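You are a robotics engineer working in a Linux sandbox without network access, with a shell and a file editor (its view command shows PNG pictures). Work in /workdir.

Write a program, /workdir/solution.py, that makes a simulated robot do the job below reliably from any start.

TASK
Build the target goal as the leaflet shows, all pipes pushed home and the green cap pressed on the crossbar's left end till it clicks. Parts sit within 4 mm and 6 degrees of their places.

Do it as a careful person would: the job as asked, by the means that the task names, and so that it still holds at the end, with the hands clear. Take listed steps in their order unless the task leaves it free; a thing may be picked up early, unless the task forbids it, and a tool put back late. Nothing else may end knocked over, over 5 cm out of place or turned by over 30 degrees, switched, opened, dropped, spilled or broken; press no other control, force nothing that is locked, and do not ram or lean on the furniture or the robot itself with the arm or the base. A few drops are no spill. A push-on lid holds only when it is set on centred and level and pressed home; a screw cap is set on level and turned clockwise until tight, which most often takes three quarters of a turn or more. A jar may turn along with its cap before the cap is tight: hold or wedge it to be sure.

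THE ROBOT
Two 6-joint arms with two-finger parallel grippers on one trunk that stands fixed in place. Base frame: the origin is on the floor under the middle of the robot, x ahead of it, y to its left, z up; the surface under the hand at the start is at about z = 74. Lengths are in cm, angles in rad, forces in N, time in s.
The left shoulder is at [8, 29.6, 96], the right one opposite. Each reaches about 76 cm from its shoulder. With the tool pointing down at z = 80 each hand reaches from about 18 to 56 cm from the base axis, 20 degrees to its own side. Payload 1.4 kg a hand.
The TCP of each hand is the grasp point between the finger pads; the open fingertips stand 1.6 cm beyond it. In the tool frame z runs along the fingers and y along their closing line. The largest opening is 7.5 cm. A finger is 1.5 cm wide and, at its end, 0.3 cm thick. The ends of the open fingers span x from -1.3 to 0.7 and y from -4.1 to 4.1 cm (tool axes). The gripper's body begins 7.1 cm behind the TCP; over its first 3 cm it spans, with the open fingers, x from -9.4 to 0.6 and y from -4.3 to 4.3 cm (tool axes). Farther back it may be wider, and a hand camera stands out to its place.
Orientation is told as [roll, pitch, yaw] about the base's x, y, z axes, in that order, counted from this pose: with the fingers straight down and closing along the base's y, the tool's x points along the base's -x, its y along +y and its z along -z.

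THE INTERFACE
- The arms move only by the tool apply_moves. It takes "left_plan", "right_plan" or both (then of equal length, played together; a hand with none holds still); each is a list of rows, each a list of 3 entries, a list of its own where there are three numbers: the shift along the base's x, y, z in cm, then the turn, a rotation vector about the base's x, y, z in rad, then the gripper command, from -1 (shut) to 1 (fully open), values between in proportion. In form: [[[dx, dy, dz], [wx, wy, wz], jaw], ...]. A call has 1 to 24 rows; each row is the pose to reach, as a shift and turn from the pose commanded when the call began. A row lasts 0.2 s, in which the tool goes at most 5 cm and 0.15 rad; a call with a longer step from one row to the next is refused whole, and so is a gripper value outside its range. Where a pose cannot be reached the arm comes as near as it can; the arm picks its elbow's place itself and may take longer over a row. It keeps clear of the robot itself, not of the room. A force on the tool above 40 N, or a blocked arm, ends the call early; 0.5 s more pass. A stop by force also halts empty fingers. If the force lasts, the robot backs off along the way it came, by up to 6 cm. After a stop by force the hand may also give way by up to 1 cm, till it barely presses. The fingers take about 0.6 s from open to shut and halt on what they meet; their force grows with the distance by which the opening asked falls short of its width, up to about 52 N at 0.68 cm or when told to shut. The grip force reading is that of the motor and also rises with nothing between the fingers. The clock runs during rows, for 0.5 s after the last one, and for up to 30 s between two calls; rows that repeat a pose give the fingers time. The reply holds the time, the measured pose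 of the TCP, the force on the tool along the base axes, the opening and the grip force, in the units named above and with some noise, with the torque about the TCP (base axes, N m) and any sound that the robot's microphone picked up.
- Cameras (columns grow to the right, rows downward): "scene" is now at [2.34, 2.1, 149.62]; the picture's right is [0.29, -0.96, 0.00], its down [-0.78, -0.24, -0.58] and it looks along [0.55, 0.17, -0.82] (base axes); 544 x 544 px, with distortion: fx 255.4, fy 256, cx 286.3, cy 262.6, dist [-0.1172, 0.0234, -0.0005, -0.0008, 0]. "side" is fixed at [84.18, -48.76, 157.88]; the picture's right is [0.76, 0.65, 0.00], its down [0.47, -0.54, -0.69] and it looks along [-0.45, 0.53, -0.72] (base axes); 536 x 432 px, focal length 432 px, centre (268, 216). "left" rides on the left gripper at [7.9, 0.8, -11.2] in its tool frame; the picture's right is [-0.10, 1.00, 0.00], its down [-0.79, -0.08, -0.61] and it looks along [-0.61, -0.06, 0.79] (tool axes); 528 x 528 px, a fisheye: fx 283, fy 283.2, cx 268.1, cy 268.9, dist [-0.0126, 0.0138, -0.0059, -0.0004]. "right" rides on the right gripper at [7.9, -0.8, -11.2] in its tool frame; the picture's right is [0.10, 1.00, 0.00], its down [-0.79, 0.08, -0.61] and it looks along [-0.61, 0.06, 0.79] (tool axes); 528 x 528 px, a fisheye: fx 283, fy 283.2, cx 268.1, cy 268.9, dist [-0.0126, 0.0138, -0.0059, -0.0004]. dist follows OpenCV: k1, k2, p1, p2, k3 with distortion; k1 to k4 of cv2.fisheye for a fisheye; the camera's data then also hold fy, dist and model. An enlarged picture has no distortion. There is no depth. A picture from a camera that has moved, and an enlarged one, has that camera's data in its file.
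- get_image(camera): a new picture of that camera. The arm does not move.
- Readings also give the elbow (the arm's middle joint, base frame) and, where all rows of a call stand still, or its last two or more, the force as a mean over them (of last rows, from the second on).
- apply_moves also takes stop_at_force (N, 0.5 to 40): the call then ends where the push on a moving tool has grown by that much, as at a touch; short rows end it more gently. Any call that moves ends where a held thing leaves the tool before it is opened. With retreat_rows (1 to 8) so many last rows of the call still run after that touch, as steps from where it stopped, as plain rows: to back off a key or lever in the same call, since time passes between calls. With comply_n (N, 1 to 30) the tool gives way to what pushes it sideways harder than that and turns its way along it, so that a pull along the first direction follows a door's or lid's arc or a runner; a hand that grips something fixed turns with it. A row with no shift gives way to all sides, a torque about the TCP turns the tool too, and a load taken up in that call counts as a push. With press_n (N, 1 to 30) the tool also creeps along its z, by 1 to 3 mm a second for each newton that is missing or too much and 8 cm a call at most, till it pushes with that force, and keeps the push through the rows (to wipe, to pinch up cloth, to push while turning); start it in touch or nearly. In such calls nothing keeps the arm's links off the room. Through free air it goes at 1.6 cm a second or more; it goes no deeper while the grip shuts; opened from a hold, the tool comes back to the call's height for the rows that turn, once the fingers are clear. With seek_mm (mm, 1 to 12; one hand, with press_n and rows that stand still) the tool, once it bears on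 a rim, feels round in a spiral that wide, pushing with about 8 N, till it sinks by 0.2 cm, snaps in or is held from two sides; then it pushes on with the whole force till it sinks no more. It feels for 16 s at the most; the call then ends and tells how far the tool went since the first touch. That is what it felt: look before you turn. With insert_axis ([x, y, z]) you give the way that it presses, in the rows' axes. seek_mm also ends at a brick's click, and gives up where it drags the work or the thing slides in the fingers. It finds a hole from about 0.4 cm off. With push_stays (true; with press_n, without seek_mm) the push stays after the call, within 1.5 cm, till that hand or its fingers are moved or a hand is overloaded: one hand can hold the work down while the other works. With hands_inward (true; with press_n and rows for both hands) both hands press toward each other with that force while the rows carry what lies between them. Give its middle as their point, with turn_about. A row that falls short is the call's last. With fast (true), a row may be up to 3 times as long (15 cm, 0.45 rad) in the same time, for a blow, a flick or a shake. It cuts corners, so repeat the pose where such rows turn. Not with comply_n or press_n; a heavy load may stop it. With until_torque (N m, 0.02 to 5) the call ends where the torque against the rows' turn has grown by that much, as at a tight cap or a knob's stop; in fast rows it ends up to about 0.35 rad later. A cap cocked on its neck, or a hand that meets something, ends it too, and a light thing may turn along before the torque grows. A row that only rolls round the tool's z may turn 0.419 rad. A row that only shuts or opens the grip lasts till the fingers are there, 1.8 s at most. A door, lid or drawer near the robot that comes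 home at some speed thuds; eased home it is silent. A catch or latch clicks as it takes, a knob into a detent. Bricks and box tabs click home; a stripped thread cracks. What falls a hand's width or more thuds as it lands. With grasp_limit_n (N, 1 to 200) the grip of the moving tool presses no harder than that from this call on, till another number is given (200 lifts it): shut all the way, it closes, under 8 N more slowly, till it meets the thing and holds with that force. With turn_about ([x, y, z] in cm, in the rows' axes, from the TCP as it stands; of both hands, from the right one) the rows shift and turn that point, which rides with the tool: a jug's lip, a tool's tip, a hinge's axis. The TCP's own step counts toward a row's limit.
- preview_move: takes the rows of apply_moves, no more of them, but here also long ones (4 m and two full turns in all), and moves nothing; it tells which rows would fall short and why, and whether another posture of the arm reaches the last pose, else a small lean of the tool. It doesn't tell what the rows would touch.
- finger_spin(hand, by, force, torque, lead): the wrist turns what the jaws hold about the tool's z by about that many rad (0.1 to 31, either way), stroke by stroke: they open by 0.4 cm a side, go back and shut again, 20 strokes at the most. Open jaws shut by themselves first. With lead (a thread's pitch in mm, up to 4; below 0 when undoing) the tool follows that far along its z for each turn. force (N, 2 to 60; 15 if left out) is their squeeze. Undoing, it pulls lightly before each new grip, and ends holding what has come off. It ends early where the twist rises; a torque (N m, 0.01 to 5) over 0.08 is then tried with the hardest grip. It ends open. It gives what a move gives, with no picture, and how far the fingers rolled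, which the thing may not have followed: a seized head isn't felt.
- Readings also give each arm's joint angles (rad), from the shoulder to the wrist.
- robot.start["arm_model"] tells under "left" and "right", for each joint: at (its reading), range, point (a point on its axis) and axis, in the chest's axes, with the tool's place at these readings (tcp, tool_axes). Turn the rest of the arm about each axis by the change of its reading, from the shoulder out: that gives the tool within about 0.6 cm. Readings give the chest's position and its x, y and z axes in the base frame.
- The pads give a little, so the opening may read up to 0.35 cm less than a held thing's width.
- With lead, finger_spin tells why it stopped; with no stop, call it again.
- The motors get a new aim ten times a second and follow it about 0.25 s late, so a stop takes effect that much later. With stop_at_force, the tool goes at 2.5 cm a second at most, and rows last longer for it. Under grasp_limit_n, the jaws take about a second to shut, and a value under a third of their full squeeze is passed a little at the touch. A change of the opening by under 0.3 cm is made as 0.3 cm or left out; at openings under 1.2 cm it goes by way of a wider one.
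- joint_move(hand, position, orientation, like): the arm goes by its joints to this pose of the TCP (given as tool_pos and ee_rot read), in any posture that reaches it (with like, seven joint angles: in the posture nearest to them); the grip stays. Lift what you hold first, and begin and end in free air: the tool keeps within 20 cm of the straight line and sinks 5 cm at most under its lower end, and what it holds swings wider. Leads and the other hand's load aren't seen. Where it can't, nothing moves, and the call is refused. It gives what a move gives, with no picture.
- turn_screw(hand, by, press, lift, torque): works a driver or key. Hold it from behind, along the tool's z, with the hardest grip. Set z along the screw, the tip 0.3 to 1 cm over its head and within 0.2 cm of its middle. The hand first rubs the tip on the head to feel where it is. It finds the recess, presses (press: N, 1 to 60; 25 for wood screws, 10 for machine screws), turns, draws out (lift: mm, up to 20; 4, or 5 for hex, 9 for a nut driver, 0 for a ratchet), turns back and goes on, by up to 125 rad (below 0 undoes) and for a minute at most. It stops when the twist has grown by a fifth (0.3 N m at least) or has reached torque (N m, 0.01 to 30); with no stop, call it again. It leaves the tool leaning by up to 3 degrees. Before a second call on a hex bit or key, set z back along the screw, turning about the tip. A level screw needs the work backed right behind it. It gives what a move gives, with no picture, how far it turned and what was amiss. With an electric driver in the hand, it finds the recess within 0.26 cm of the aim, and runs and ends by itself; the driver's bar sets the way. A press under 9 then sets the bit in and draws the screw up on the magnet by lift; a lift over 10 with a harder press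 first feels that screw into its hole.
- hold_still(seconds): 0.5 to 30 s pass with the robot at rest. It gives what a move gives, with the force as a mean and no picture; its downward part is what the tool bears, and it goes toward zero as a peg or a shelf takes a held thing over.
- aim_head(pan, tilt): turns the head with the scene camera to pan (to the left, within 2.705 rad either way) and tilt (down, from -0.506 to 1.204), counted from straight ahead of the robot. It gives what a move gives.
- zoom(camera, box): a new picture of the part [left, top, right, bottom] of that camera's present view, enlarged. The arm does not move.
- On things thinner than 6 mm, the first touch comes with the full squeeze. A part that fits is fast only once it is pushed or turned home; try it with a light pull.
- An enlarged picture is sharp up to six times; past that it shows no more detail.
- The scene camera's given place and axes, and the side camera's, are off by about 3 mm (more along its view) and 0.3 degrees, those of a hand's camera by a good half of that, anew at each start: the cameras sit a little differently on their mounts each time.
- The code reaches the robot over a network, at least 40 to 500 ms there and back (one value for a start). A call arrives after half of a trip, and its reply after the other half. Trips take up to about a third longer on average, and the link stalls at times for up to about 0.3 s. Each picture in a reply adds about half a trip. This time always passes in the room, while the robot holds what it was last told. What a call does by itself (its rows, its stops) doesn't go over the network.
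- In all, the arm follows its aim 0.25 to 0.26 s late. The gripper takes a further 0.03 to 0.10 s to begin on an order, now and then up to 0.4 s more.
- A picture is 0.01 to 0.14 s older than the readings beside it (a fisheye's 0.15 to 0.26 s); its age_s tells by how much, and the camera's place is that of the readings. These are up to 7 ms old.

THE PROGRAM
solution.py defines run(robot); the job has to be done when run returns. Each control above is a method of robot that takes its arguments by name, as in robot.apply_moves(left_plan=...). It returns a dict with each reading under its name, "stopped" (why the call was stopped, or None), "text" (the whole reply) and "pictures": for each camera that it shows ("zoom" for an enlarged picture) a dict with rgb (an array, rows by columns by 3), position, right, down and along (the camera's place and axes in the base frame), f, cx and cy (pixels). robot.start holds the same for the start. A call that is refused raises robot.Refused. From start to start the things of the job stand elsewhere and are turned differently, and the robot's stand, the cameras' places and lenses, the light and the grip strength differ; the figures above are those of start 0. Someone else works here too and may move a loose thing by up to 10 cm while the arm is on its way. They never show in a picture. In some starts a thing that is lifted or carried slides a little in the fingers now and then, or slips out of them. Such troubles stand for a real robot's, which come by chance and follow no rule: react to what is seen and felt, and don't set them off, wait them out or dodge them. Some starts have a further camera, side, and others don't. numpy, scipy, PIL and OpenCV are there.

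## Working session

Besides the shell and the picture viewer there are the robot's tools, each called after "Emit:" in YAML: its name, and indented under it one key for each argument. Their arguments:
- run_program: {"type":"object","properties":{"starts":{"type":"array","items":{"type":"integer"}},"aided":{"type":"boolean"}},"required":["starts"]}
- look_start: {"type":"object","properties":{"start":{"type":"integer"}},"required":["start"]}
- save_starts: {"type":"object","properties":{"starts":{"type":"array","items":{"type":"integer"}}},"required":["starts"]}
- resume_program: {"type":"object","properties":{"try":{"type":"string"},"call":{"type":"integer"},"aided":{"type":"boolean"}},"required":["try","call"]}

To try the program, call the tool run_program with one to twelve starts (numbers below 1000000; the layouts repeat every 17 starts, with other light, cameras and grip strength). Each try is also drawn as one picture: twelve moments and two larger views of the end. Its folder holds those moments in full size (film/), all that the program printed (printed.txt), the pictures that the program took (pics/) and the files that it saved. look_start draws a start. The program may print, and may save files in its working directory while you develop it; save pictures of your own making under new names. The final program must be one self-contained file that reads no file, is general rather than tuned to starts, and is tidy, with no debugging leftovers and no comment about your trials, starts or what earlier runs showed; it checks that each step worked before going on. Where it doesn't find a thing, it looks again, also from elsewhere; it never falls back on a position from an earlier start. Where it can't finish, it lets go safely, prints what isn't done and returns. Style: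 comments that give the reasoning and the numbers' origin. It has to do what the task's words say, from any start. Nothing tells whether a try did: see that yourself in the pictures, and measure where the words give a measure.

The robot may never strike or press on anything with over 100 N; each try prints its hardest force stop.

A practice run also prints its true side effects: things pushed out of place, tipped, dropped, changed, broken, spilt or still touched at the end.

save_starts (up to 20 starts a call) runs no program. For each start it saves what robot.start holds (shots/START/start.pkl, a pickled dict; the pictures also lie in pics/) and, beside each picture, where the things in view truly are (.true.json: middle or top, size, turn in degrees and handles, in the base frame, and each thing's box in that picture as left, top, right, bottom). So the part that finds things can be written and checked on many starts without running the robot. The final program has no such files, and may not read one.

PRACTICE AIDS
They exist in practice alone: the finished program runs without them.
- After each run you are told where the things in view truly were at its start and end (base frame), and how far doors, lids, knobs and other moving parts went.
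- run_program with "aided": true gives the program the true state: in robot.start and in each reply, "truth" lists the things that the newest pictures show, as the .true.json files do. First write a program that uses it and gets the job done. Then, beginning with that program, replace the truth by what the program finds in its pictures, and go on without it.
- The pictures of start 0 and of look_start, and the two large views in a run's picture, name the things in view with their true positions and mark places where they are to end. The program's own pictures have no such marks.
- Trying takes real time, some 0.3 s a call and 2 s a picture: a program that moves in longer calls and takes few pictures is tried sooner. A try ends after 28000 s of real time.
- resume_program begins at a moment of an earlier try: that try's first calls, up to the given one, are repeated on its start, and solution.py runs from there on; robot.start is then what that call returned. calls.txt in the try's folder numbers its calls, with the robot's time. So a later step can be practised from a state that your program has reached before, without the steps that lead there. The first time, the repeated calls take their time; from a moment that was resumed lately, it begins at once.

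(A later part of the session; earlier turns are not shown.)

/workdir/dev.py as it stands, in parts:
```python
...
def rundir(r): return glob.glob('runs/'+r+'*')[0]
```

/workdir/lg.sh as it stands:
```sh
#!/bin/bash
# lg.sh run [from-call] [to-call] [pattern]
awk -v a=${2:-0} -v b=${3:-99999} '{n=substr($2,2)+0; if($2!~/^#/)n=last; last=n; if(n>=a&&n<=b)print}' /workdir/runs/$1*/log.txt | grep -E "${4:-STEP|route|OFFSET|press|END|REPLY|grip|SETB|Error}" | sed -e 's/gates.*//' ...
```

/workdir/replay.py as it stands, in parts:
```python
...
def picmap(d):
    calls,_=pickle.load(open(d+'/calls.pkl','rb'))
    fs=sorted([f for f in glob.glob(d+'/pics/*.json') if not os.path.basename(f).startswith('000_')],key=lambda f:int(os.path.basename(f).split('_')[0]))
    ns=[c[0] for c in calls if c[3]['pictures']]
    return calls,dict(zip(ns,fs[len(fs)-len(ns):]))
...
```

View /workdir/tmp/m.png

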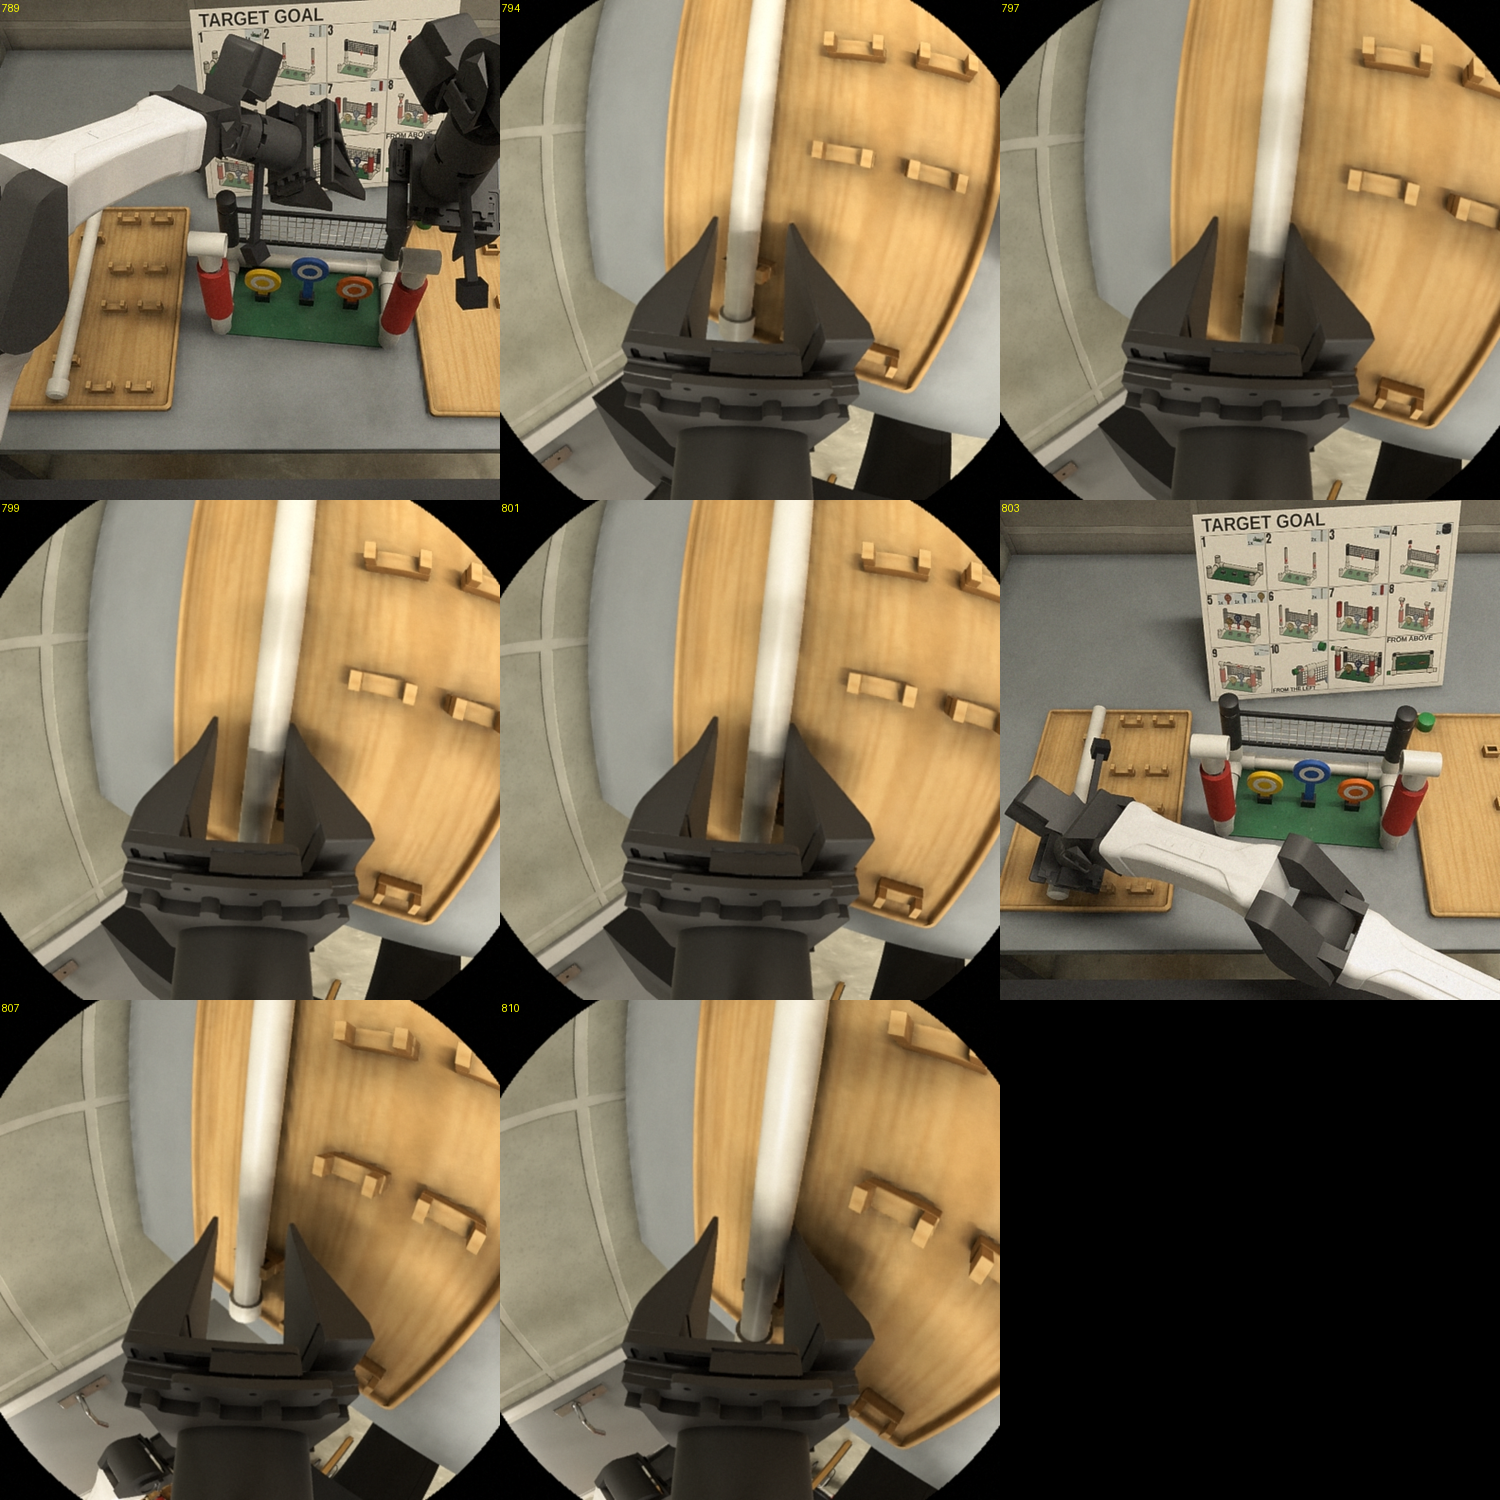

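```bash
cd /workdir && python3 - <<'E'
from dev import *
d=rundir('038_start129'); calls,pm=picmap(d)
for c in calls:
    if 793<=c[0]<=814 and c[1] not in('zoom','get_image'): print(c[0],c[1],c[3]['right_joint angles'],c[3]['right_force'],c[3]['right_tool_pos'])
print([c[2] for c in calls if c[0]==802])
E
cat runs/038_start129/printed.txt | tail -5; cat src/50_arm.py
```

```text
793 apply_moves [1.121, 1.148, 0.0, 0.935, 0.449, 1.599, -1.885] [-0.7, -0.5, 0.1] [38.51, 26.69, 81.19]
795 apply_moves [1.124, 1.147, 0.0, 0.906, 0.478, 1.6, -1.876] [-0.6, 0.9, -0.3] [38.44, 26.94, 82.0]
796 apply_moves [1.124, 1.396, 0.0, 0.522, 0.599, 1.6, -1.873] [-0.9, -0.6, -0.2] [39.72, 29.37, 79.27]
798 apply_moves [1.124, 1.405, 0.0, 0.485, 0.627, 1.599, -1.878] [0.0, 1.4, 0.5] [39.74, 29.5, 79.71]
800 apply_moves [1.127, 1.478, 0.0, 0.346, 0.689, 1.607, -1.864] [-0.5, -1.8, -0.6] [39.82, 29.84, 79.57]
802 apply_moves [1.127, 1.478, 0.0, 0.386, 0.677, 1.611, -1.861] [-1.8, -0.9, 2.9] [39.56, 29.31, 78.1]
804 joint_move [1.126, 1.478, 0.0, 0.384, 0.677, 1.611, -1.861] [-0.9, 0.1, 0.5] [39.62, 29.28, 78.15]
805 apply_moves [0.756, 0.929, 0.0, 0.606, 0.744, 2.079, -1.815] [-2.4, -1.5, -1.0] [60.08, 4.76, 106.59]
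806 apply_moves [0.993, 1.089, 0.0, 1.136, 0.194, 1.189, -1.908] [0.4, 0.0, 0.3] [39.88, 26.36, 80.8]
808 apply_moves [0.988, 1.075, 0.0, 1.155, 0.197, 1.176, -1.916] [1.0, 0.9, -0.9] [39.82, 25.98, 80.86]
809 apply_moves [1.021, 1.255, 0.0, 0.892, 0.255, 1.194, -1.895] [0.0, 1.7, -0.2] [39.79, 29.48, 78.8]
811 apply_moves [1.023, 1.255, 0.0, 0.901, 0.248, 1.197, -1.899] [0.1, 0.2, -0.6] [39.74, 29.42, 78.63]
813 apply_moves [1.021, 1.255, 0.0, 0.901, 0.253, 1.197, -1.897] [-0.6, 0.2, -0.2] [39.75, 29.31, 78.48]
814 apply_moves [1.019, 1.178, 0.0, 0.892, 0.367, 1.196, -1.897] [-0.7, 1.0, -1.6] [39.57, 28.76, 81.92]
[{'right_plan': [[[-0.6958219060127817, -0.2606211039813111, -1.650537065191969], [-0.022515701531341872, 0.02324026044490792, 0.004104748688106811], 0.04799999999999982], [[-1.4732464168178012, -0.8296254363234468, -3.684148048558697], [-0.05412053252525785, 0.05592523275570051, 0.007339391414328512], 0.04799999999999982], [[-1.4732464168178012, -0.8296254363234468, -3.684148048558697], [-0.05412053252525785, 0.05592523275570051, 0.007339391414328512], 0.04799999999999982], [[-0.10975416445948838, 0.0331370630789678, -0.0011850662331909234], [1.7868667248812276e-05, 0.004699725893079605, 0.004805437932533751], 0.04799999999999982]]}]
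True
missing [] setbacks [403, 682, 688, 802, 1032, 1077]
# ======================================================================================
# The arms. Each joint is a soft spring with dry friction, so the program keeps its own
# account of the joint angles that it has commanded, and leads each joint by its friction.
# ======================================================================================

STIFFNESS = np.array([80, 80, 80, 10, 10, 10.0])     # N m per rad, from pushes on the table
# Friction makes a moving joint trail its command: rad at no load, and more per N m of weight.
FRICTION = np.array([[8.9, 7.5, 8.0, 12.7, 15.0, 16.0], [0, 1.75, 1.32, 8.5, 20, 0]]) / 1000
DROOP = np.array([0, -0.31, -0.39, -0.8, -10, 0]) / 1000     # rad per N m, whichever way it goes
SCATTER = np.array([2.1, 3.4, 5.0, 3.6, 2.4, 2.5]) / 1000   # of where a moved joint comes to rest
PLAY = np.array([0.145, 0.045, 0.01, 0.055, 0.075, 0.065]) * DEG   # between motor and link
LEVERS = np.array([45, 45, 35, 24, 20, 12.0])        # about how far a rad moves the hand
WANDER = sigmas(0.07, 0.12 * DEG)    # what the model of an arm's errors leaves unexplained
FULL_OPENING = 7.5


class Setback(Exception):
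    """A move or step did not work out; it may on another try."""


class Arm(Chain):
    """Where a hand truly is. `value` holds the arm's errors, which the filter learns: a small
    motion each of base and tool, and for each joint an offset, a gain, its sag and its play."""

    def __init__(self, belief, start, name):
        model = start["arm_model"][name]
        super().__init__(model, np.array(start["chest position"]))
        self.belief, self.name = belief, name
        self.command = self.motors = self.at_start = np.array(model["at"])[JOINTS]
        self.adrift = False              # a stop has changed the command to something unknown
        self.slack = np.zeros(6)         # where each motor is in its play, from -1 to 1
        self.sticking = np.zeros((2, 6))     # friction met lately beyond the model's, down and up
        self.value = np.vstack([np.zeros((5, 6)), -PLAY])
        self.slot = belief.add(self, np.r_[sigmas(0.4, 0.012), sigmas(0.3, 0.02),
                                           np.repeat([0.03, 0.008, 0.004, 0.0005], 6)])
        self.hand = Node(belief, np.eye(4), WANDER, self)
        mount = inv(self.forward(self.motors)) @ camera_pose(start["pictures"][name])
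        self.camera = Node(belief, mount, sigmas(0.17, 0.17 * DEG), self.hand)
        self.palm = palm_shape(mount)
        self.palm_skin = skin_of(self.palm, 2.5)
        self.outline = np.vstack([self.palm[0].corners, self.palm[-1].b, 1.6 * Z])
        self.jaw = FULL_OPENING          # the opening asked for
        self.part, self.width = None, 0.0    # what it holds, and how wide that is
        self.anchor = self.motors        # the posture in which it took hold
        self._pose = None, None
        self.read(start)

    @staticmethod
    def moved(value, step):
        return value + step.reshape(6, 6)

    def causes(self, q, slack):
        return np.array([np.ones(6), q - self.at_start, self.weight(q), slack])

    def read(self, reply):
        motors = np.array(reply[self.name + "_joint angles"])[JOINTS]
        change, self.motors = motors - self.motors, motors
        self.slack = np.clip(self.slack + change / PLAY, -1, 1)
        self.present_causes = self.causes(motors, self.slack)
        self.opening = reply[self.name + "_opening"]
        self.force = np.array(reply.get(self.name + "_mean force", reply[self.name + "_force"]))
        if change.any():
            self.hand.fade(np.exp(-0.04 - 2 * norm(change)), WANDER)
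            self.sticking *= np.exp(-2 * norm(change))

    @property
    def q(self):
        """The true angles of the links."""
        return self.motors + np.sum(self.present_causes * self.value[2:], axis=0)

    def motors_for(self, q, slack):
        return q - np.sum(self.causes(q + self.motors - self.q, slack) * self.value[2:], axis=0)

    def _errors(self):
        base, tool = self.value[:2]
        return shift(base[:3]) @ turn(base[3:], self.base), pose(tool[:3], rot(tool[3:]))

    @property
    def pose(self):
        key = self.value.tobytes() + self.present_causes.tobytes()
        if self._pose[0] != key:
            base, tool = self._errors()
            self._pose = key, base @ self.forward(self.q) @ tool
        return self._pose[1]

    def tool_at(self, q):
        base, tool = self._errors()
        return base @ self.forward(q) @ tool @ self.hand.value

    def posture_for(self, T):
        base, tool = self._errors()
        return self.inverse(inv(base) @ T @ inv(tool @ self.hand.value))

    def twists(self, q, about):
        """Shift of a point of the hand, and its turn, per turn of each joint."""
        _, points, axes = self.links(q)
        return np.concatenate([np.cross(axes, about - points), axes], -1).swapaxes(-1, -2)

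    def motion(self):
        G, twists = np.zeros((6, len(self.belief.P))), self.twists(self.q, np.zeros(3))
        G[:, self.slot] = np.hstack([adjoint(shift(self.base)), adjoint(self.pose),
                                     *(twists * cause for cause in self.present_causes)])
        return G

    def bodies(self, q=None):
        """The gripper and the limbs, each as a pose and solids."""
        q = self.q if q is None else q
        limbs = [Tube(a - unit(b - a) * r * 0.8, b + unit(b - a) * r * 0.8, r) for a, b, r in self.limbs(q)]
        return [(self.tool_at(q), self.palm + fingers_shape(round(self.opening, 1))), (np.eye(4), limbs)]

    def holds(self):
        """Whether the fingers have stopped at the width of the part; the pads give a little."""
        return abs(self.opening + 0.1 - self.width) < 0.45

    def aim(self, motors, way=0):
        """The command that takes joints to these readings going up (1) or down (-1), or holds them (0)."""
        weight = self.weight(motors)
        friction = FRICTION[0] + FRICTION[1] * np.abs(weight) + np.where(way < 0, *self.sticking)
        return motors + DROOP * weight + way * friction

    def strain(self, q, force, at):
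        """What to add to the commands so that the hand pushes with this force at a point."""
        return force @ self.twists(q, at)[..., :3, :] / 100 / STIFFNESS

    def strength(self, q, way, at):
        """The hardest push (N) at a point. The robot takes an arm for blocked, and stops it, once
        its command lies much more than 22 cm or 0.62 rad ahead of it."""
        lead = np.sum(self.twists(q, self.forward(q)[..., None, :3, 3]) * self.strain(q, way, at)[..., None, :], -1)
        return 1 / np.maximum(norm(lead[..., :3], axis=-1) / 22, norm(lead[..., 3:], axis=-1) / 0.62)


class Rig:
    """The robot: both arms, and the calls that move them."""

    def __init__(self, robot):
        self.robot, self.belief = robot, Belief()
        self.left, self.right = self.arms = [Arm(self.belief, robot.start, n) for n in ("left", "right")]
        self.setbacks, self.clicked = 0, False       # in the present step

    def other(self, arm):
        return self.right if arm is self.left else self.left

    def read(self, reply):
        for arm in self.arms:
            arm.read(reply)
        self.clicked |= any(sound in reply["text"] for sound in ("click", "snap"))
        return reply

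    def send(self, commands, **options):
        """Plays joint commands, equally many for each arm named, as rows of tool poses."""
        for arm in commands:
            if arm.adrift:
                self.resync(arm)
        plans = {arm: np.vstack([arm.command, rows]) for arm, rows in commands.items()}
        steps = [[gap(A, B) for A, B in itertools.pairwise(arm.forward(rows))] for arm, rows in plans.items()]
        pieces = (np.array(steps) / (4.4, 0.13)).max(axis=(0, 2)).astype(int) + 1   # a row's limits
        for arm, rows in plans.items():
            plans[arm] = np.vstack([np.linspace(a, b, n + 1)[1:] for a, b, n in zip(rows, rows[1:], pieces)])
        for done in range(0, pieces.sum(), 24):
            arguments = {}
            for arm, rows in plans.items():
                start, rows = arm.forward(arm.command), rows[done:done + 24]
                arguments[arm.name + "_plan"] = [
                    [(T[:3, 3] - start[:3, 3]).tolist(), rotvec(T[:3, :3] @ start[:3, :3].T).tolist(),
                     float(2 * arm.jaw / FULL_OPENING - 1)] for T in arm.forward(rows)]
                arm.command = rows[-1]
            reply = self.read(self.robot.apply_moves(**arguments, **options))
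            if reply["stopped"] or "out of reach" in reply["text"]:
                for arm in plans:
                    arm.command, arm.adrift = arm.motors, True
                raise Setback(reply["stopped"] or "the arm fell short")

    def follow(self, arm, postures):
        """Moves through link postures, a row each, and leaves the joints without strain."""
        postures = np.atleast_2d(postures)
        steps = np.diff(np.vstack([arm.q, postures]), axis=0)
        ways = np.sign(steps) * (np.abs(steps) > 1e-4)
        slack, rows = arm.slack, [arm.aim(arm.motors, 0.7 * ways[0])]
        for q, way in zip(postures, ways):
            slack = np.where(way == 0, slack, way)
            motors = arm.motors_for(q, slack)
            rows.append(arm.aim(motors, way))
        before = arm.motors
        self.send({arm: rows + [rows[-1], arm.aim(motors)]})
        # A joint that stuck, or fell short by more than chance, is led farther next time.
        short = (motors - arm.motors) * way
        short *= np.abs(short) / (np.abs(short) + 2 * SCATTER) + 0.5 * (np.abs(arm.motors - before) < 0.0015)
        arm.sticking = np.clip(arm.sticking + short * [way < 0, way > 0], -FRICTION[0], 2 * FRICTION[0])

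    def glide(self, arm, goal, step=1.5):
        """Moves the tool along a straight line, or as good as straight, by `step` a row."""
        start = arm.hand.pose
        length, angle = gap(start, goal)
        n = int(max(length / step, angle / 0.08)) + 1
        line = np.array([between(start, goal, (k + 1) / n) for k in range(n)])
        postures = np.clip(arm.posture_for(line), arm.low + 0.04, arm.high - 0.04)
        if (np.array(list(map(gap, arm.tool_at(postures), line))) > (0.8, 0.06)).any():
            raise Setback("a straight move is out of reach")
        self.follow(arm, postures)

    def grip(self, arm, opening, squeeze=200):
        arm.jaw = min(opening, FULL_OPENING)
        self.send({arm: [arm.aim(arm.motors)] * 5}, grasp_limit_n=squeeze)

    def resync(self, arm):
        """Makes the command known again after a stop: joint_move sets it outright."""
        T = arm.forward(arm.motors)
        angles = Rotation.from_matrix(T[:3, :3] @ DOWN).as_euler("xyz")
        like = np.insert(arm.motors, 2, 0)
        command = arm.motors
        self.read(self.robot.joint_move(hand=arm.name, position=T[:3, 3].tolist(),
                                        orientation=angles.tolist(), like=like.tolist()))
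        arm.command, arm.adrift = command, False
```

```bash
cd /workdir && cat src/70_plan.py
```

```text
# ======================================================================================
# Planning: clear paths, grasps, and the way of a part from hand to hand to its seat.
# ======================================================================================

CLUTTER = 77.0               # top of the trays' rims, cradles and holders
UNSEEN = box((15, 100), (-80, 80), (TABLE, 86.5))    # as high as the tallest part stands
STANDOFF = 4.5               # a hand comes straight in from this far, and leaves so
FINGER_ROOM = 1.8            # by this much the fingers are opened wider than a part
REGRASP = 3.0                # the cost of a change of grasp; an easy posture costs about 0.5
AMPLE = 4.0                  # wider gaps are not worked out
SHYNESS = 1.2                # the robot keeps its arms farther apart than their shapes need
# More and more random postures are tried as waypoints, with less and less asked of a path:
# their number, the least heights of the fingers and of the arm, and the least gap.
EFFORTS = ((0, (81, 81), 2.5), (50, (81, 80), 2.2), (120, (79, 78), 1.0), (200, (78, 77), 0.2))
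PARKED = np.array([-0.15, -0.6, 1.2, 1.2, np.pi / 2, 0])


def cheapest_path(costs, true_cost):
    """The cheapest path from node 0 to node 1. The given costs are hopeful; an edge's true
    cost is only worked out once it lies on the best path."""
    checked = set()
    while True:
        total, before = dijkstra(costs, indices=0, return_predecessors=True)
        if np.isinf(total[1]):
            return None
        path = [1]
        while path[0] != 0:
            path.insert(0, int(before[path[0]]))
        fresh = [edge for edge in itertools.pairwise(path) if edge not in checked]
        if not fresh:
            return path
        for edge in fresh:
            checked.add(edge)
            costs[edge] = true_cost(*edge)
            if np.isinf(costs[edge]):
                break


@functools.lru_cache
def fingers_skin(opening):
    return skin_of(fingers_shape(opening), 1.8)


def backed(tool, by=STANDOFF):
    return tool @ shift(-by * Z)


def peril(tools):
    """How far a thing would fall from these poses, against the room it has to roll toward the robot."""
    return (tools[..., 2, 3] - TABLE) / np.maximum(tools[..., 0, 3] - PLATFORM, 3)


class Planner(Room):
    def obstacles(self, skip=(), arms=()):
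        """Parts at rest, the robot's body and the named arms with their loads, as (pose, solids)."""
        parts = [p for p in self.parts if p.known or p.hints]       # a lost part may still be there
        parts = [p for p in parts if p not in skip and (p.holder is None or p.holder in arms)]
        fixed = ROBOT_BODY if self.known else ROBOT_BODY + [UNSEEN]
        return ([(p.pose, p.solids) for p in parts] + [(np.eye(4), fixed)] + self.stands
                + [body for arm in arms for body in arm.bodies()])

    def gaps(self, arm, q, opening, obstacles, load=None):
        """For each posture: the lowest height of fingers and load, that of the rest of the arm, and
        the gaps to the wall, from load to arm, and to each obstacle. `load` gives the points of a
        held part in the tool frame."""
        tips = fingers_skin(round(opening, 1))
        tips = tips if load is None else np.vstack([tips, load])
        points = [apply(arm.tool_at(q), np.vstack([tips, arm.palm_skin]))]
        radii = [np.zeros(len(tips)), np.full(len(arm.palm_skin), 0.5)]
        for a, b, radius in arm.limbs(q):
            n = int(norm(b[0] - a[0]) / 4) + 2
            points.append(np.linspace(a, b, n, axis=1)[:, 1:])
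            radii.append(np.full(n - 1, radius + 0.7))
        points, radii, n = np.concatenate(points, axis=1), np.concatenate(radii), len(tips)
        heights, to_wall = points[..., 2] - radii, self.wall - points[..., 1] - radii
        gaps = np.full((len(q), 4 + len(obstacles)), AMPLE)
        gaps[:, :3] = np.c_[heights[:, :n].min(axis=1), heights[:, n:].min(axis=1), to_wall.min(axis=1)]
        if load is not None:     # a long part can reach back to the arm that carries it
            gaps[:, 3] = np.min([distance_to_line(points[:, :n], a[:, None], b[:, None]) - radius - 1
                                 for a, b, radius in arm.limbs(q)], axis=(0, 2))
        low, high = (points - radii[:, None]).min(axis=(0, 1)), (points + radii[:, None]).max(axis=(0, 1))
        squares = np.sum(points ** 2, axis=2)
        for column, (T, solids) in zip(gaps.T[4:], obstacles):
            for solid in solids:
                centre, reach = apply(T, solid.centre), solid.reach + AMPLE
                if norm(centre - np.clip(centre, low, high)) < reach:
                    i, k = np.nonzero(squares - 2 * points @ centre + centre @ centre < (reach + radii) ** 2)
                    if len(i):
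                        np.minimum.at(column, i, solid.distance(apply(inv(T), points[i, k])) - radii[k])
        return gaps

    def clearance(self, *details):
        """As gaps(), in short: the least of the gaps, then the two heights."""
        gaps = self.gaps(*details)
        return np.c_[gaps[:, 2:].min(axis=1), gaps[:, :2]]

    def path(self, arm, goal, effort=len(EFFORTS)):
        """Postures, a row apart, that take an arm to a posture and are clear of everything."""
        obstacles = self.obstacles(arms=[self.other(arm)])
        load = apply(arm.part.value, arm.part.skin) if arm.part else None
        opening = arm.opening if arm.part else max(arm.opening, arm.jaw)
        ends = np.array([arm.q, goal])
        # Near its ends a path may be as tight as they are, but it may touch only what they touch.
        at_ends = self.gaps(arm, ends, opening, obstacles, load)
        things = at_ends[:, 2:-2]
        things[:] = np.minimum(things, np.maximum(things.min(axis=1, keepdims=True), 0.75))
        # The likely ways out from either end: backward, up, toward the shoulder or to its side.
        exits = arm.posture_for(np.array([
            shift(by) @ T for T in arm.tool_at(ends) for home in [unit((arm.base - T[:3, 3]) * (1, 1, 0))]
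            for by in (-STANDOFF * T[:3, 2], 4 * Z, 14 * Z, 24 * Z, 14 * home + 2 * Z, 15 * arm.side * Y + 2 * Z)]))
        # A cap that slips out bounces about as far as it has fallen, so it is carried low.
        bouncy = arm.part and "cap" in arm.part.name
        if bouncy:
            exits = np.vstack([exits, self.low_postures(arm, *ends)])

        def toll(q):
            return np.maximum(peril(arm.tool_at(q)), 0.1) if bouncy else np.ones(len(q))

        for count, heights, room in EFFORTS[:effort]:
            wanted = np.r_[heights, [room] * things.shape[1], [room + SHYNESS] * 2]

            def clear(q):
                away = norm((q[:, None] - ends) * LEVERS, axis=2)
                needed = (at_ends - 0.25 + min(room, 1) / 10 * away[..., None]).min(axis=1)
                return np.all(self.gaps(arm, q, opening, obstacles, load) >= np.minimum(needed, wanted), axis=1)

            def true_cost(i, j):
                line = np.linspace(nodes[i], nodes[j], int(lengths[i, j] / 1.5) + 2)
                return lengths[i, j] * toll(line).mean() if clear(line[1::4]).all() and clear(line).all() else np.inf

            shares = np.clip(self.rng.uniform(-0.25, 1.25, (count, 1)), 0, 1)
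            # Leaning the shoulder back or stretching the elbow lifts the hand.
            stray = self.rng.normal((0, -0.15, -0.1, 0.1, 0, 0), (0.25, 0.25, 0.3, 0.35, 0.3, 0.4), (count, 6))
            nodes = ends[0] + shares * (ends[1] - ends[0]) + stray * self.rng.uniform(0.1, 1.3, (count, 1))
            nodes = np.vstack([ends, exits, nodes])
            nodes = nodes[(arm.leeway(nodes) > 0.04) & clear(nodes) | (np.arange(len(nodes)) < 2)]
            lengths = norm((nodes[:, None] - nodes) * LEVERS, axis=2) + 1
            if path := cheapest_path(lengths * np.add.outer(toll(nodes), toll(nodes)) / 2, true_cost):
                marks = np.r_[0, np.cumsum(lengths[path[:-1], path[1:]])]
                shares = np.linspace(0, 1, int(marks[-1] / 3.2) + 4)[1:]
                eased = marks[-1] * (shares - 0.7 * np.sin(2 * np.pi * shares) / (2 * np.pi))
                eased = np.sort(np.r_[eased, marks[1:-1]])
                return np.array([np.interp(eased, marks, q) for q in nodes[path].T]).T
        return None

    def low_postures(self, arm, start, goal, count=600):
        """Random postures that have the hand low over the table, near the way between two others."""
        shares = np.clip(self.rng.uniform(-0.2, 1.4, (2, count, 1)), 0, 1)
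        along, turned = arm.tool_at(start + shares * (goal - start))
        places = np.c_[self.rng.normal(along[:, :2, 3], 5), CLUTTER + self.rng.uniform(6, 9, count)]
        strays = Rotation.from_rotvec(self.rng.normal(0, (0.3, 0.3, 0.5), (count, 3))).as_matrix()
        return arm.posture_for(pose(places, strays @ turned[:, :3, :3]))

    def travel(self, arm, goal):
        postures = self.path(arm, goal)
        if postures is None:
            raise Setback(f"no clear path for the {arm.name} arm")
        self.follow(arm, postures)

    def park(self, arm):
        """Raises an arm over its own shoulder, out of the way of the other and of the head's view."""
        if np.abs(arm.q - PARKED).max() > 0.1:
            self.travel(arm, PARKED)

    def stance(self, arm, part, grasp, T, lift, obstacles, floor=0.0, spare=0.14, push=0.0):
        """The cost of holding a part with a grasp at pose T, of moving it by `lift` from there and
        of pushing it the other way; and the twin of the pose that does it best."""
        tools = T @ part.kind.twins @ grasp.tool
        way = np.linspace(0 * lift, lift, int(norm(lift) / 4) + 2)
        q = arm.posture_for(np.stack([shift(by) @ tools for by in way] + [backed(tools)], 1))
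        force = np.minimum(arm.strength(q[:, 0], -unit(lift), T[:3, 3]), push)
        strain = force[:, None] * arm.strain(q[:, 0], -unit(lift), T[:3, 3])
        pushing = q[:, 0] + strain
        leeway = np.minimum(arm.leeway(q).min(axis=1), arm.leeway(pushing) + 0.1)
        costs = (grasp.cost + 0.15 / np.maximum(leeway, 0.01) + 0.1 * np.abs(q[:, 0, 4] - np.pi / 2)
                 + norm(strain, axis=1) + (push - force) ** 2 / 30)
        # The robot refuses a command that would take the hand into its body, even as a push.
        refused = distance_to(ROBOT_BODY, apply(arm.tool_at(pushing), arm.outline)).min(axis=1) < 1 + 7 * spare
        order = [k for k in np.argsort(costs) if leeway[k] > spare and not refused[k]]
        for some in filter(None, (order[:4], order[4:])):
            wide, shut = (self.clearance(arm, q[some].reshape(-1, 6), grasp.width + extra, obstacles)
                          .reshape(len(some), -1, 3).min(axis=1) for extra in (FINGER_ROOM, 0))
            gaps, tips, body = wide.T
            total = costs[some] + 0.4 / np.maximum(gaps, 0.01) + np.maximum(floor + 0.3 - tips, 0)
            total += 3 * np.maximum(CLUTTER + 1 - body, 0) ** 2
            total[(gaps < 2 * spare) | (shut[:, 0] < spare - 0.14)] = np.inf
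            total[(tips < floor - 1.4 + 5 * spare) | (body < TABLE)] = np.inf
            if np.isfinite(total.min()):
                return total.min(), part.kind.twins[some[total.argmin()]]
        return np.inf, None

    def meeting(self, giver, part, held, grasp, spare):
        """The cost of passing a part to the other hand, the giver's posture for it, and the twin
        of the part to which the new grasp applies."""
        taker = self.other(giver)
        relative = inv(held.tool) @ part.kind.twins @ grasp.tool
        gaps = np.full(len(relative), 2.0)
        for arms, widths, poses in (((giver, taker), (held.width, grasp.width), relative),
                                    ((taker, giver), (grasp.width, held.width), inv(relative))):
            still, moving = (round(width + FINGER_ROOM, 1) for width in widths)
            points = np.vstack([fingers_skin(moving), arms[1].palm_skin])
            for by in np.linspace(0, STANDOFF, 4):
                live = gaps > 2 * spare
                distances = distance_to(arms[0].palm + fingers_shape(still), apply(backed(poses[live], by), points))
                gaps[live] = np.minimum(gaps[live], distances.min(axis=1))
        twins = np.flatnonzero(gaps > 2 * spare)
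        offers = self.offers(giver)
        tools = giver.tool_at(offers)[:, None] @ relative[twins]
        q = taker.posture_for(np.stack([tools, backed(tools)], 2))
        leeway = np.minimum(taker.leeway(q).min(axis=2), giver.leeway(offers)[:, None])
        costs = 0.3 / np.maximum(leeway, 0.01) + 0.8 / gaps[twins] + (tools[..., 2, 3] - 90) / 30
        obstacles, load = self.obstacles(skip=[part]), apply(inv(held.tool), part.skin)
        for flat in np.argsort(costs, axis=None)[:12]:
            i, k = np.unravel_index(flat, costs.shape)
            if leeway[i, k] < spare + 0.06:
                break
            if (self.clearance(giver, offers[i:i + 1], held.width, obstacles, load) < (2.5, 81, 81)).any():
                continue
            around = obstacles + giver.bodies(offers[i])[1:]
            if (self.clearance(taker, q[i, k], grasp.width + FINGER_ROOM, around) > (1.5, 80, 80)).all():
                limbs = taker.bodies(q[i, k, 0])[1:]
                if self.clearance(giver, offers[i:i + 1], held.width, limbs, load)[0, 0] > 1:
                    return costs[i, k], offers[i], part.kind.twins[twins[k]]
        return np.inf, None, None

    @functools.lru_cache
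    def offers(self, arm):
        """Random easy postures that hold something out between the two shoulders."""
        rng = np.random.default_rng(1)
        places = rng.uniform((25, -10, 86), (46, 10, 112), (12000, 3))
        tools = pose(places, Rotation.from_quat(rng.normal(size=(len(places), 4))).as_matrix())
        q = arm.inverse(np.stack([tools, backed(tools)], 1))
        return q[arm.leeway(q).min(axis=1) > 0.25, 0][:500]

    def useful_grasps(self, part):
        """The grasps in which only the fingers' pads meet the part. Those that have been tried on it
        cost more, so that no step goes wrong in the same way over and over."""
        result = []
        for grasp in part.kind.grasps:
            fingers = fingers_skin(round(grasp.width + FINGER_ROOM, 1))
            tools = np.array([backed(grasp.tool, by) for by in (0, 2, STANDOFF)])
            if (distance_to(part.solids, apply(tools, fingers)).min() > 0.3
                    and distance_to(self.left.palm, apply(inv(tools), part.skin)).min() > 0.8):
                tries = sum(tool is grasp.tool for tool in part.tried)
                result.append(grasp._replace(cost=grasp.cost + tries ** 2))
        return result

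    def route(self, part, seat, margin=0.14):
        """The next move on the cheapest way of a part to its seat:
        ("pick", arm, grasp, twin), ("pass", posture, grasp, twin), ("put", pose) or ("fit", twin)."""
        holds = [(arm, grasp) for arm in self.arms for grasp in self.useful_grasps(part)]
        spots = self.free_spots(part, UPRIGHT) if part.reach < 6.2 and "target" not in part.name else []
        nodes = [part.holder and (part.holder, Grasp(inv(part.value), part.holder.width, 0)), None, *holds, *spots]
        obstacles = self.obstacles(skip=[part])
        costs, moves = np.full((len(nodes),) * 2, np.inf), {}
        in_hand = [i for i, node in enumerate(nodes) if isinstance(node, tuple)]

        def spare(i):
            """A planned grasp needs more to spare than the present one, as it won't come out exactly."""
            return margin if i else margin / 2

        for i in in_hand:
            arm, grasp = nodes[i]
            if not part.holder:
                costs[0, i], twin = self.stance(arm, part, grasp, part.pose, self.lift(part), obstacles,
                                                self.floor(part), spare(0))
                moves[0, i] = "pick", arm, grasp, twin
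            if arm.name in seat.hands:
                costs[i, 1], twin = self.stance(arm, part, grasp, seat.pose, seat.lift, obstacles,
                                                spare=spare(i), push=seat.force)
                moves[i, 1] = "fit", twin
            for j in in_hand:
                if j and nodes[j][0] is not arm:
                    costs[i, j] = REGRASP + 2 + nodes[j][1].cost
            for j, spot in enumerate(spots, 2 + len(holds)):
                cost, twin = self.stance(arm, part, grasp, spot, 3 * Z, obstacles, TABLE + 0.9, spare(i))
                if twin is not None:
                    costs[i, j], costs[j, i] = cost + REGRASP, cost if i else np.inf
                    moves[i, j] = "put", spot @ twin

        def true_cost(i, j):
            if i in in_hand and j in in_hand:
                cost, posture, twin = self.meeting(nodes[i][0], part, nodes[i][1], nodes[j][1], spare(i))
                moves[i, j] = "pass", posture, nodes[j][1], twin
                return costs[i, j] + max(cost - 1.8, 0)
            return costs[i, j]

        path = cheapest_path(costs, true_cost)
        if path:
            return moves[0, path[1]]
        if margin > 0.1:
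            return self.route(part, seat, 0.05)
        if part.hints:           # it may have been mistaken for something else
            part.lose()
        raise Setback(f"no way to bring the {part.name} to its place")

    @staticmethod
    def lift(part):
        """How a part is lifted clear of its pegs, holder or cradles."""
        return Z * (8 if part.name == "net" else 4.5)

    @staticmethod
    def floor(part):
        """The height of the table or tray on which a part lies."""
        return min(apply(part.pose, part.skin)[:, 2].min(), TRAY)

    def free_spots(self, part, rest):
        """Poses on the bare table in front of the frame where a part can be set down."""
        points = apply(rest, part.skin)
        rest = shift((*-apply(rest, part.middle)[:2], TABLE - points[:, 2].min())) @ rest
        yaws = (0,) if part.round and abs(rest[2, 2]) > 0.5 else (-45, 0, 45, 90)
        for x, y in itertools.product((-14, -17, -11), (0, 4, -4)):
            spots = [pose((*self.frame.centre[:2] + (x, y), 0), rot(Z * yaw * DEG)) @ rest for yaw in yaws]
            spots = [spot for spot in spots if all(distance_to(solids, apply(inv(T) @ spot, part.skin)).min() > 2
                                                   for T, solids in self.obstacles(skip=[part]))]
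            if spots:
                return spots
        return []

    def face(self, arm, point, avoid, also=(), lowest=80, nearest=0):
        """Takes an arm to where its camera sees a point well, clear of `also` too and above the height
        `lowest`; if possible across the directions to `avoid`, and from no closer than `nearest`.
        Tells whether it could."""
        yaw, dip, distance, up, aside, roll = np.array(list(itertools.product(
            np.arange(-150, 151, 15) * DEG, np.array([12, 25, 40, 60]) * DEG, (19, 25, 33, 44),
            (-0.3, 0.05), (-0.45, 0, 0.45), (-1.2, 0, 1.2)))).T
        # The line of sight passes the fingertips on the camera's side, so they hide nothing.
        sights = tool_axes(yaw, np.pi / 2 - dip)
        R = sights @ spin(Z, roll) @ spin(-Y, up) @ spin(X, aside)
        eyes = point - distance[:, None] * sights[..., 2]
        q = arm.posture_for(pose(eyes - R @ arm.camera.value[:3, 3], R))
        leeway = arm.leeway(q)
        costs = distance / 25 + 0.1 / np.maximum(leeway, 0.01) + np.abs(dip - 0.4) + 0.3 * np.abs(aside)
        costs += 2.5 * np.sum((sights[..., 2] @ unit(np.atleast_2d(avoid)).T) ** 2, axis=1) + 2 * (distance < nearest)
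        costs += self.setbacks * np.cos(2 * yaw + 4 * dip + self.rng.uniform(0, 7)) / 4     # try elsewhere
        obstacles = self.obstacles(arms=[self.other(arm)])
        blockers = [(*obstacle, 0.2) for obstacle in obstacles]
        # The point lies within a part, so it is places just in front of it that have to be in sight.
        marks = np.array([(0, 0, -3.5), (1, 1.3, -3.5), (1, -1.3, -3.5), (-1.5, 0, -3.5)])
        order = [k for k in np.argsort(costs) if leeway[k] > 0.12]
        cut_off = []
        for some in (order[k:k + 30] for k in range(0, len(order), 30)):
            for k, room in zip(some, self.clearance(arm, q[some], arm.jaw, [*obstacles, *also])):
                hopeless = len(cut_off) > 4 or any(norm(eyes[k] - eye) < 12 for eye in cut_off)
                if (hopeless or (room < (2.4, lowest, lowest)).any()
                        or hidden(point + marks @ sights[k].T, eyes[k], blockers).any()):
                    continue
                postures = self.path(arm, q[k], effort=2)
                if postures is not None:
                    self.follow(arm, postures)
                    return True
                cut_off.append(eyes[k])
        return False
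```

```bash
cd /workdir && cat tmp/ev.py; W=200 ./lg.sh 038_start126 1020 1200 'GAUGE|SETB|END|grip|TRUE|DONE|press'; ls runs/038_start126 | grep -v -E '^(ov|cp)_'; ls runs/038_start126/film
```

```text
import numpy as np,sys
np.set_printoptions(precision=2,suppress=True)
# line: start frame(x y) yaw|nan capL capR teeL teeR bar
for l in sys.stdin:
    v=[float(x) for x in l.replace(',',' ').split()]
    if not v: continue
    n,f,yaw,p=v[0],np.array(v[1:3]),v[3],np.array(v[4:]).reshape(-1,2)
    if np.isnan(yaw): y=p[0]-p[1]; y/=np.linalg.norm(y)
    else: a=np.radians(yaw+90); y=np.array([-np.sin(a),np.cos(a)])
    R=np.array([[y[1],-y[0]],y]); q=(p-f)@R.T-np.array([(6,12.5),(6,-12.5),(-6,12.5),(-6,-12.5),(-6,-.12)])
    print(int(n),*q,'max %.2f'%np.linalg.norm(q,axis=1).max())
#1020 press 8 F [ 0.2 8. -3.1] [ 0.16 0.23 -0.85] [-1.59 0.99 0. ] 2.76
#1021 press 12 F [-0.1 12.5 -3.4] [ 0.26 0.28 -1.24] [-2.04 0.94 0. ] 2.76
#1022 press 16 F [ 1.9 14.9 -2.5] [ 0.34 0.42 -1.71] [-2.4 1.07 0. ] 2.76
#1023 press 20 F [ 0.5 20. -3.9] [ 0.51 0.46 -2.23] [-2.86 0.96 0. ] 2.76
#1024 press 5.0 F [ 2.4 6.3 -4.4] [ 0.19 0.24 -1.43] [-1.36 -0.36 0. ] 2.76
#1025 press 0 F [ 1.7 1.4 -3.1] [ 0.05 0.11 -1.06] [-0.99 -0.66 0. ] 2.76
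#1028 grip left (4.56,) 4.56 0.1
#1031 END [ 0.17 0.2 -0.84] [ 0.14 -0.08 0. ]
#1032 grip right (4.59,) 4.6 0.0
#1042 GAUGE - [-0.2 -0.3 -0.1 0.48 -0.03 0.02 -0.01 0.03]
#1050 grip right (0, 200) 2.82 54.0
#1057 GAUGE H [-0.22 -0.29 -0.15 0.43 -0.04 0.02 -0.01 0.04]
#1068 GAUGE H [-0.22 -0.29 -0.16 0.41 -0.05 0.02 -0.01 0.03]
#1079 GAUGE H [-0.22 -0.29 -0.13 0.17 -0.05 0.02 0.01 0.04]
#1090 GAUGE H [-0.19 -0.31 -0.13 0.08 -0.06 0.02 0.02 0.05]
#1101 GAUGE H [-0.16 -0.35 -0.13 0.03 -0.07 0.01 0.01 0.03]
#1112 GAUGE H [-0.12 -0.37 -0.11 -0. -0.07 0.02 0.01 0.03]
#1123 GAUGE H [-0.09 -0.37 -0.1 -0.01 -0.07 0.02 0.01 0.04]
#1124 grip right (4.61,) 4.62 0.1
#1125 SETBACK the post under a tee may still lean
#1132 GAUGE - [ 0.01 -0.35 0.48 -0.14 -0.04 0.01 -0.01 0.02]
#1138 grip right (0, 200) 2.81 53.7
#1145 GAUGE H [-0.01 -0.33 0.4 -0.2 -0.06 0.02 0.02 0.01]
#1156 GAUGE H [-0.03 -0.32 0.35 -0.2 -0.08 0.01 0.01 0.02]
#1167 GAUGE H [-0.04 -0.3 -0.02 0.02 -0.08 0.01 0.03 0.03]
#1168 grip right (4.61,) 4.62 0.2
#1169 SETBACK the post under a tee may still lean
#1176 GAUGE - [-0.04 -0.28 -0.28 0.07 -0.07 0.02 0.02 0.03]
#1186 grip right (0, 200) 2.81 53.5
#1193 GAUGE H [-0.03 -0.26 -0.21 0.07 -0.07 0.03 -0.02 0.03]
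calls.pkl
calls.txt
film
film.png
log.txt
pics
printed.txt
solution.py
solution_used.py
start.pkl
00_0s.png
01_93s.png
02_162s.png
03_303s.png
04_544s.png
05_792s.png
06_917s.png
07_1165s.png
08_1520s.png
09_1977s.png
10_2197s.png
11_2521s.png
```

```bash
cd /workdir && W=200 ./lg.sh 038_start126 1193 2000 'GAUGE|SETB|END|grip|TRUE|DONE|press'; for r in 119 123 127 129 132 133 135; do echo $r; W=120 ./lg.sh 038_start$r 800 2000 'GAUGE -|grip.*\(0,|DONE' | awk '/GAUGE/{f=1} f' ; done
```

```text
#1193 GAUGE H [-0.03 -0.26 -0.21 0.07 -0.07 0.03 -0.02 0.03]
#1204 GAUGE H [-0.03 -0.25 -0.22 0.07 -0.07 0.02 -0.03 0.03]
#1215 GAUGE H [-0.03 -0.24 -0.22 0.07 -0.08 0.02 -0.03 0.03]
#1226 GAUGE H [-0.04 -0.23 0.07 0.1 -0.08 0.02 -0.03 0.04]
#1237 GAUGE H [-0.04 -0.22 0.09 0.08 -0.07 0.02 -0.03 0.04]
#1248 GAUGE H [-0.04 -0.22 0.07 0.07 -0.07 0.01 -0.03 0.04]
#1249 grip right (4.59,) 4.6 0.0
#1250 SETBACK the post under a tee may still lean
#1258 GAUGE - [-0.02 -0.21 0.1 0.02 -0.08 0.01 -0.01 0.03]
#1261 DONE []
119
#899 GAUGE - [-0.12 -0.04 -0.24 0.19 -0.05 -0. 0.24 0.1 ]
#909 grip right (0, 200) 2.87 51.9
#943 GAUGE - [-0.09 -0.04 -0.1 -0. -0.07 -0.01 0.21 0.1 ]
#954 grip right (0, 200) 2.74 52.1
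#996 GAUGE - [-0.1 -0.04 -0.07 -0.01 -0.11 -0.03 -0. -0.02]
#1000 DONE []
123
#915 GAUGE - [-0.2 0.07 -0.06 0.23 0.06 0.03 0.04 0.03]
#921 grip right (0, 200) 2.86 55.5
#963 GAUGE - [-0.17 0.05 -0.03 0.08 0.04 0.03 0.02 0.04]
#967 DONE []
127
#872 GAUGE - [-0.16 0.16 0. 0.26 0.05 0.03 0.04 0.02]
#878 grip right (0, 200) 2.86 56.7
#925 GAUGE - [-0.15 0.07 0.02 0.05 -0.02 0.03 0.02 0.04]
#928 DONE []
129
#980 GAUGE - [-0.23 0.15 -0.08 0.46 -0.02 0.04 -0.01 0.06]
#986 grip right (0, 200) 2.86 54.0
#1039 GAUGE - [-0.18 0.07 0.03 0.07 -0.03 0.03 -0.02 0.05]
#1047 grip left (0, 200) 2.86 53.5
#1084 GAUGE - [ 0.01 0.07 0. 0.08 -0.06 0.04 -0.03 0.06]
#1088 DONE []
132
#894 GAUGE - [-0.15 0.12 0.11 0.31 -0.01 0.03 0.03 0.02]
#901 grip right (0, 200) 2.86 50.1
#950 GAUGE - [-0.11 0.07 -0.19 -0.01 -0.01 0.03 0.06 0.03]
#957 grip right (0, 200) 2.86 49.9
#993 GAUGE - [-0.07 0.07 -0.05 0.03 0.02 0.01 0.04 0.01]
#998 DONE []
133
#924 GAUGE - [-0.17 -0.01 -0.04 0.31 0.07 -0.04 0.15 -0.04]
#931 grip right (0, 200) 2.86 56.4
#980 GAUGE - [-0.11 -0.01 0.02 0.07 0.04 -0.05 0.14 -0.03]
#985 DONE []
135
#962 GAUGE - [-0.06 0.18 0.01 0.29 -0.05 -0.04 -0.01 0.05]
#970 grip right (0, 200) 2.81 55.1
#1007 GAUGE - [-0.03 0.08 -0.02 0.06 -0.02 -0.05 -0.02 0.04]
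#1012 DONE []
```

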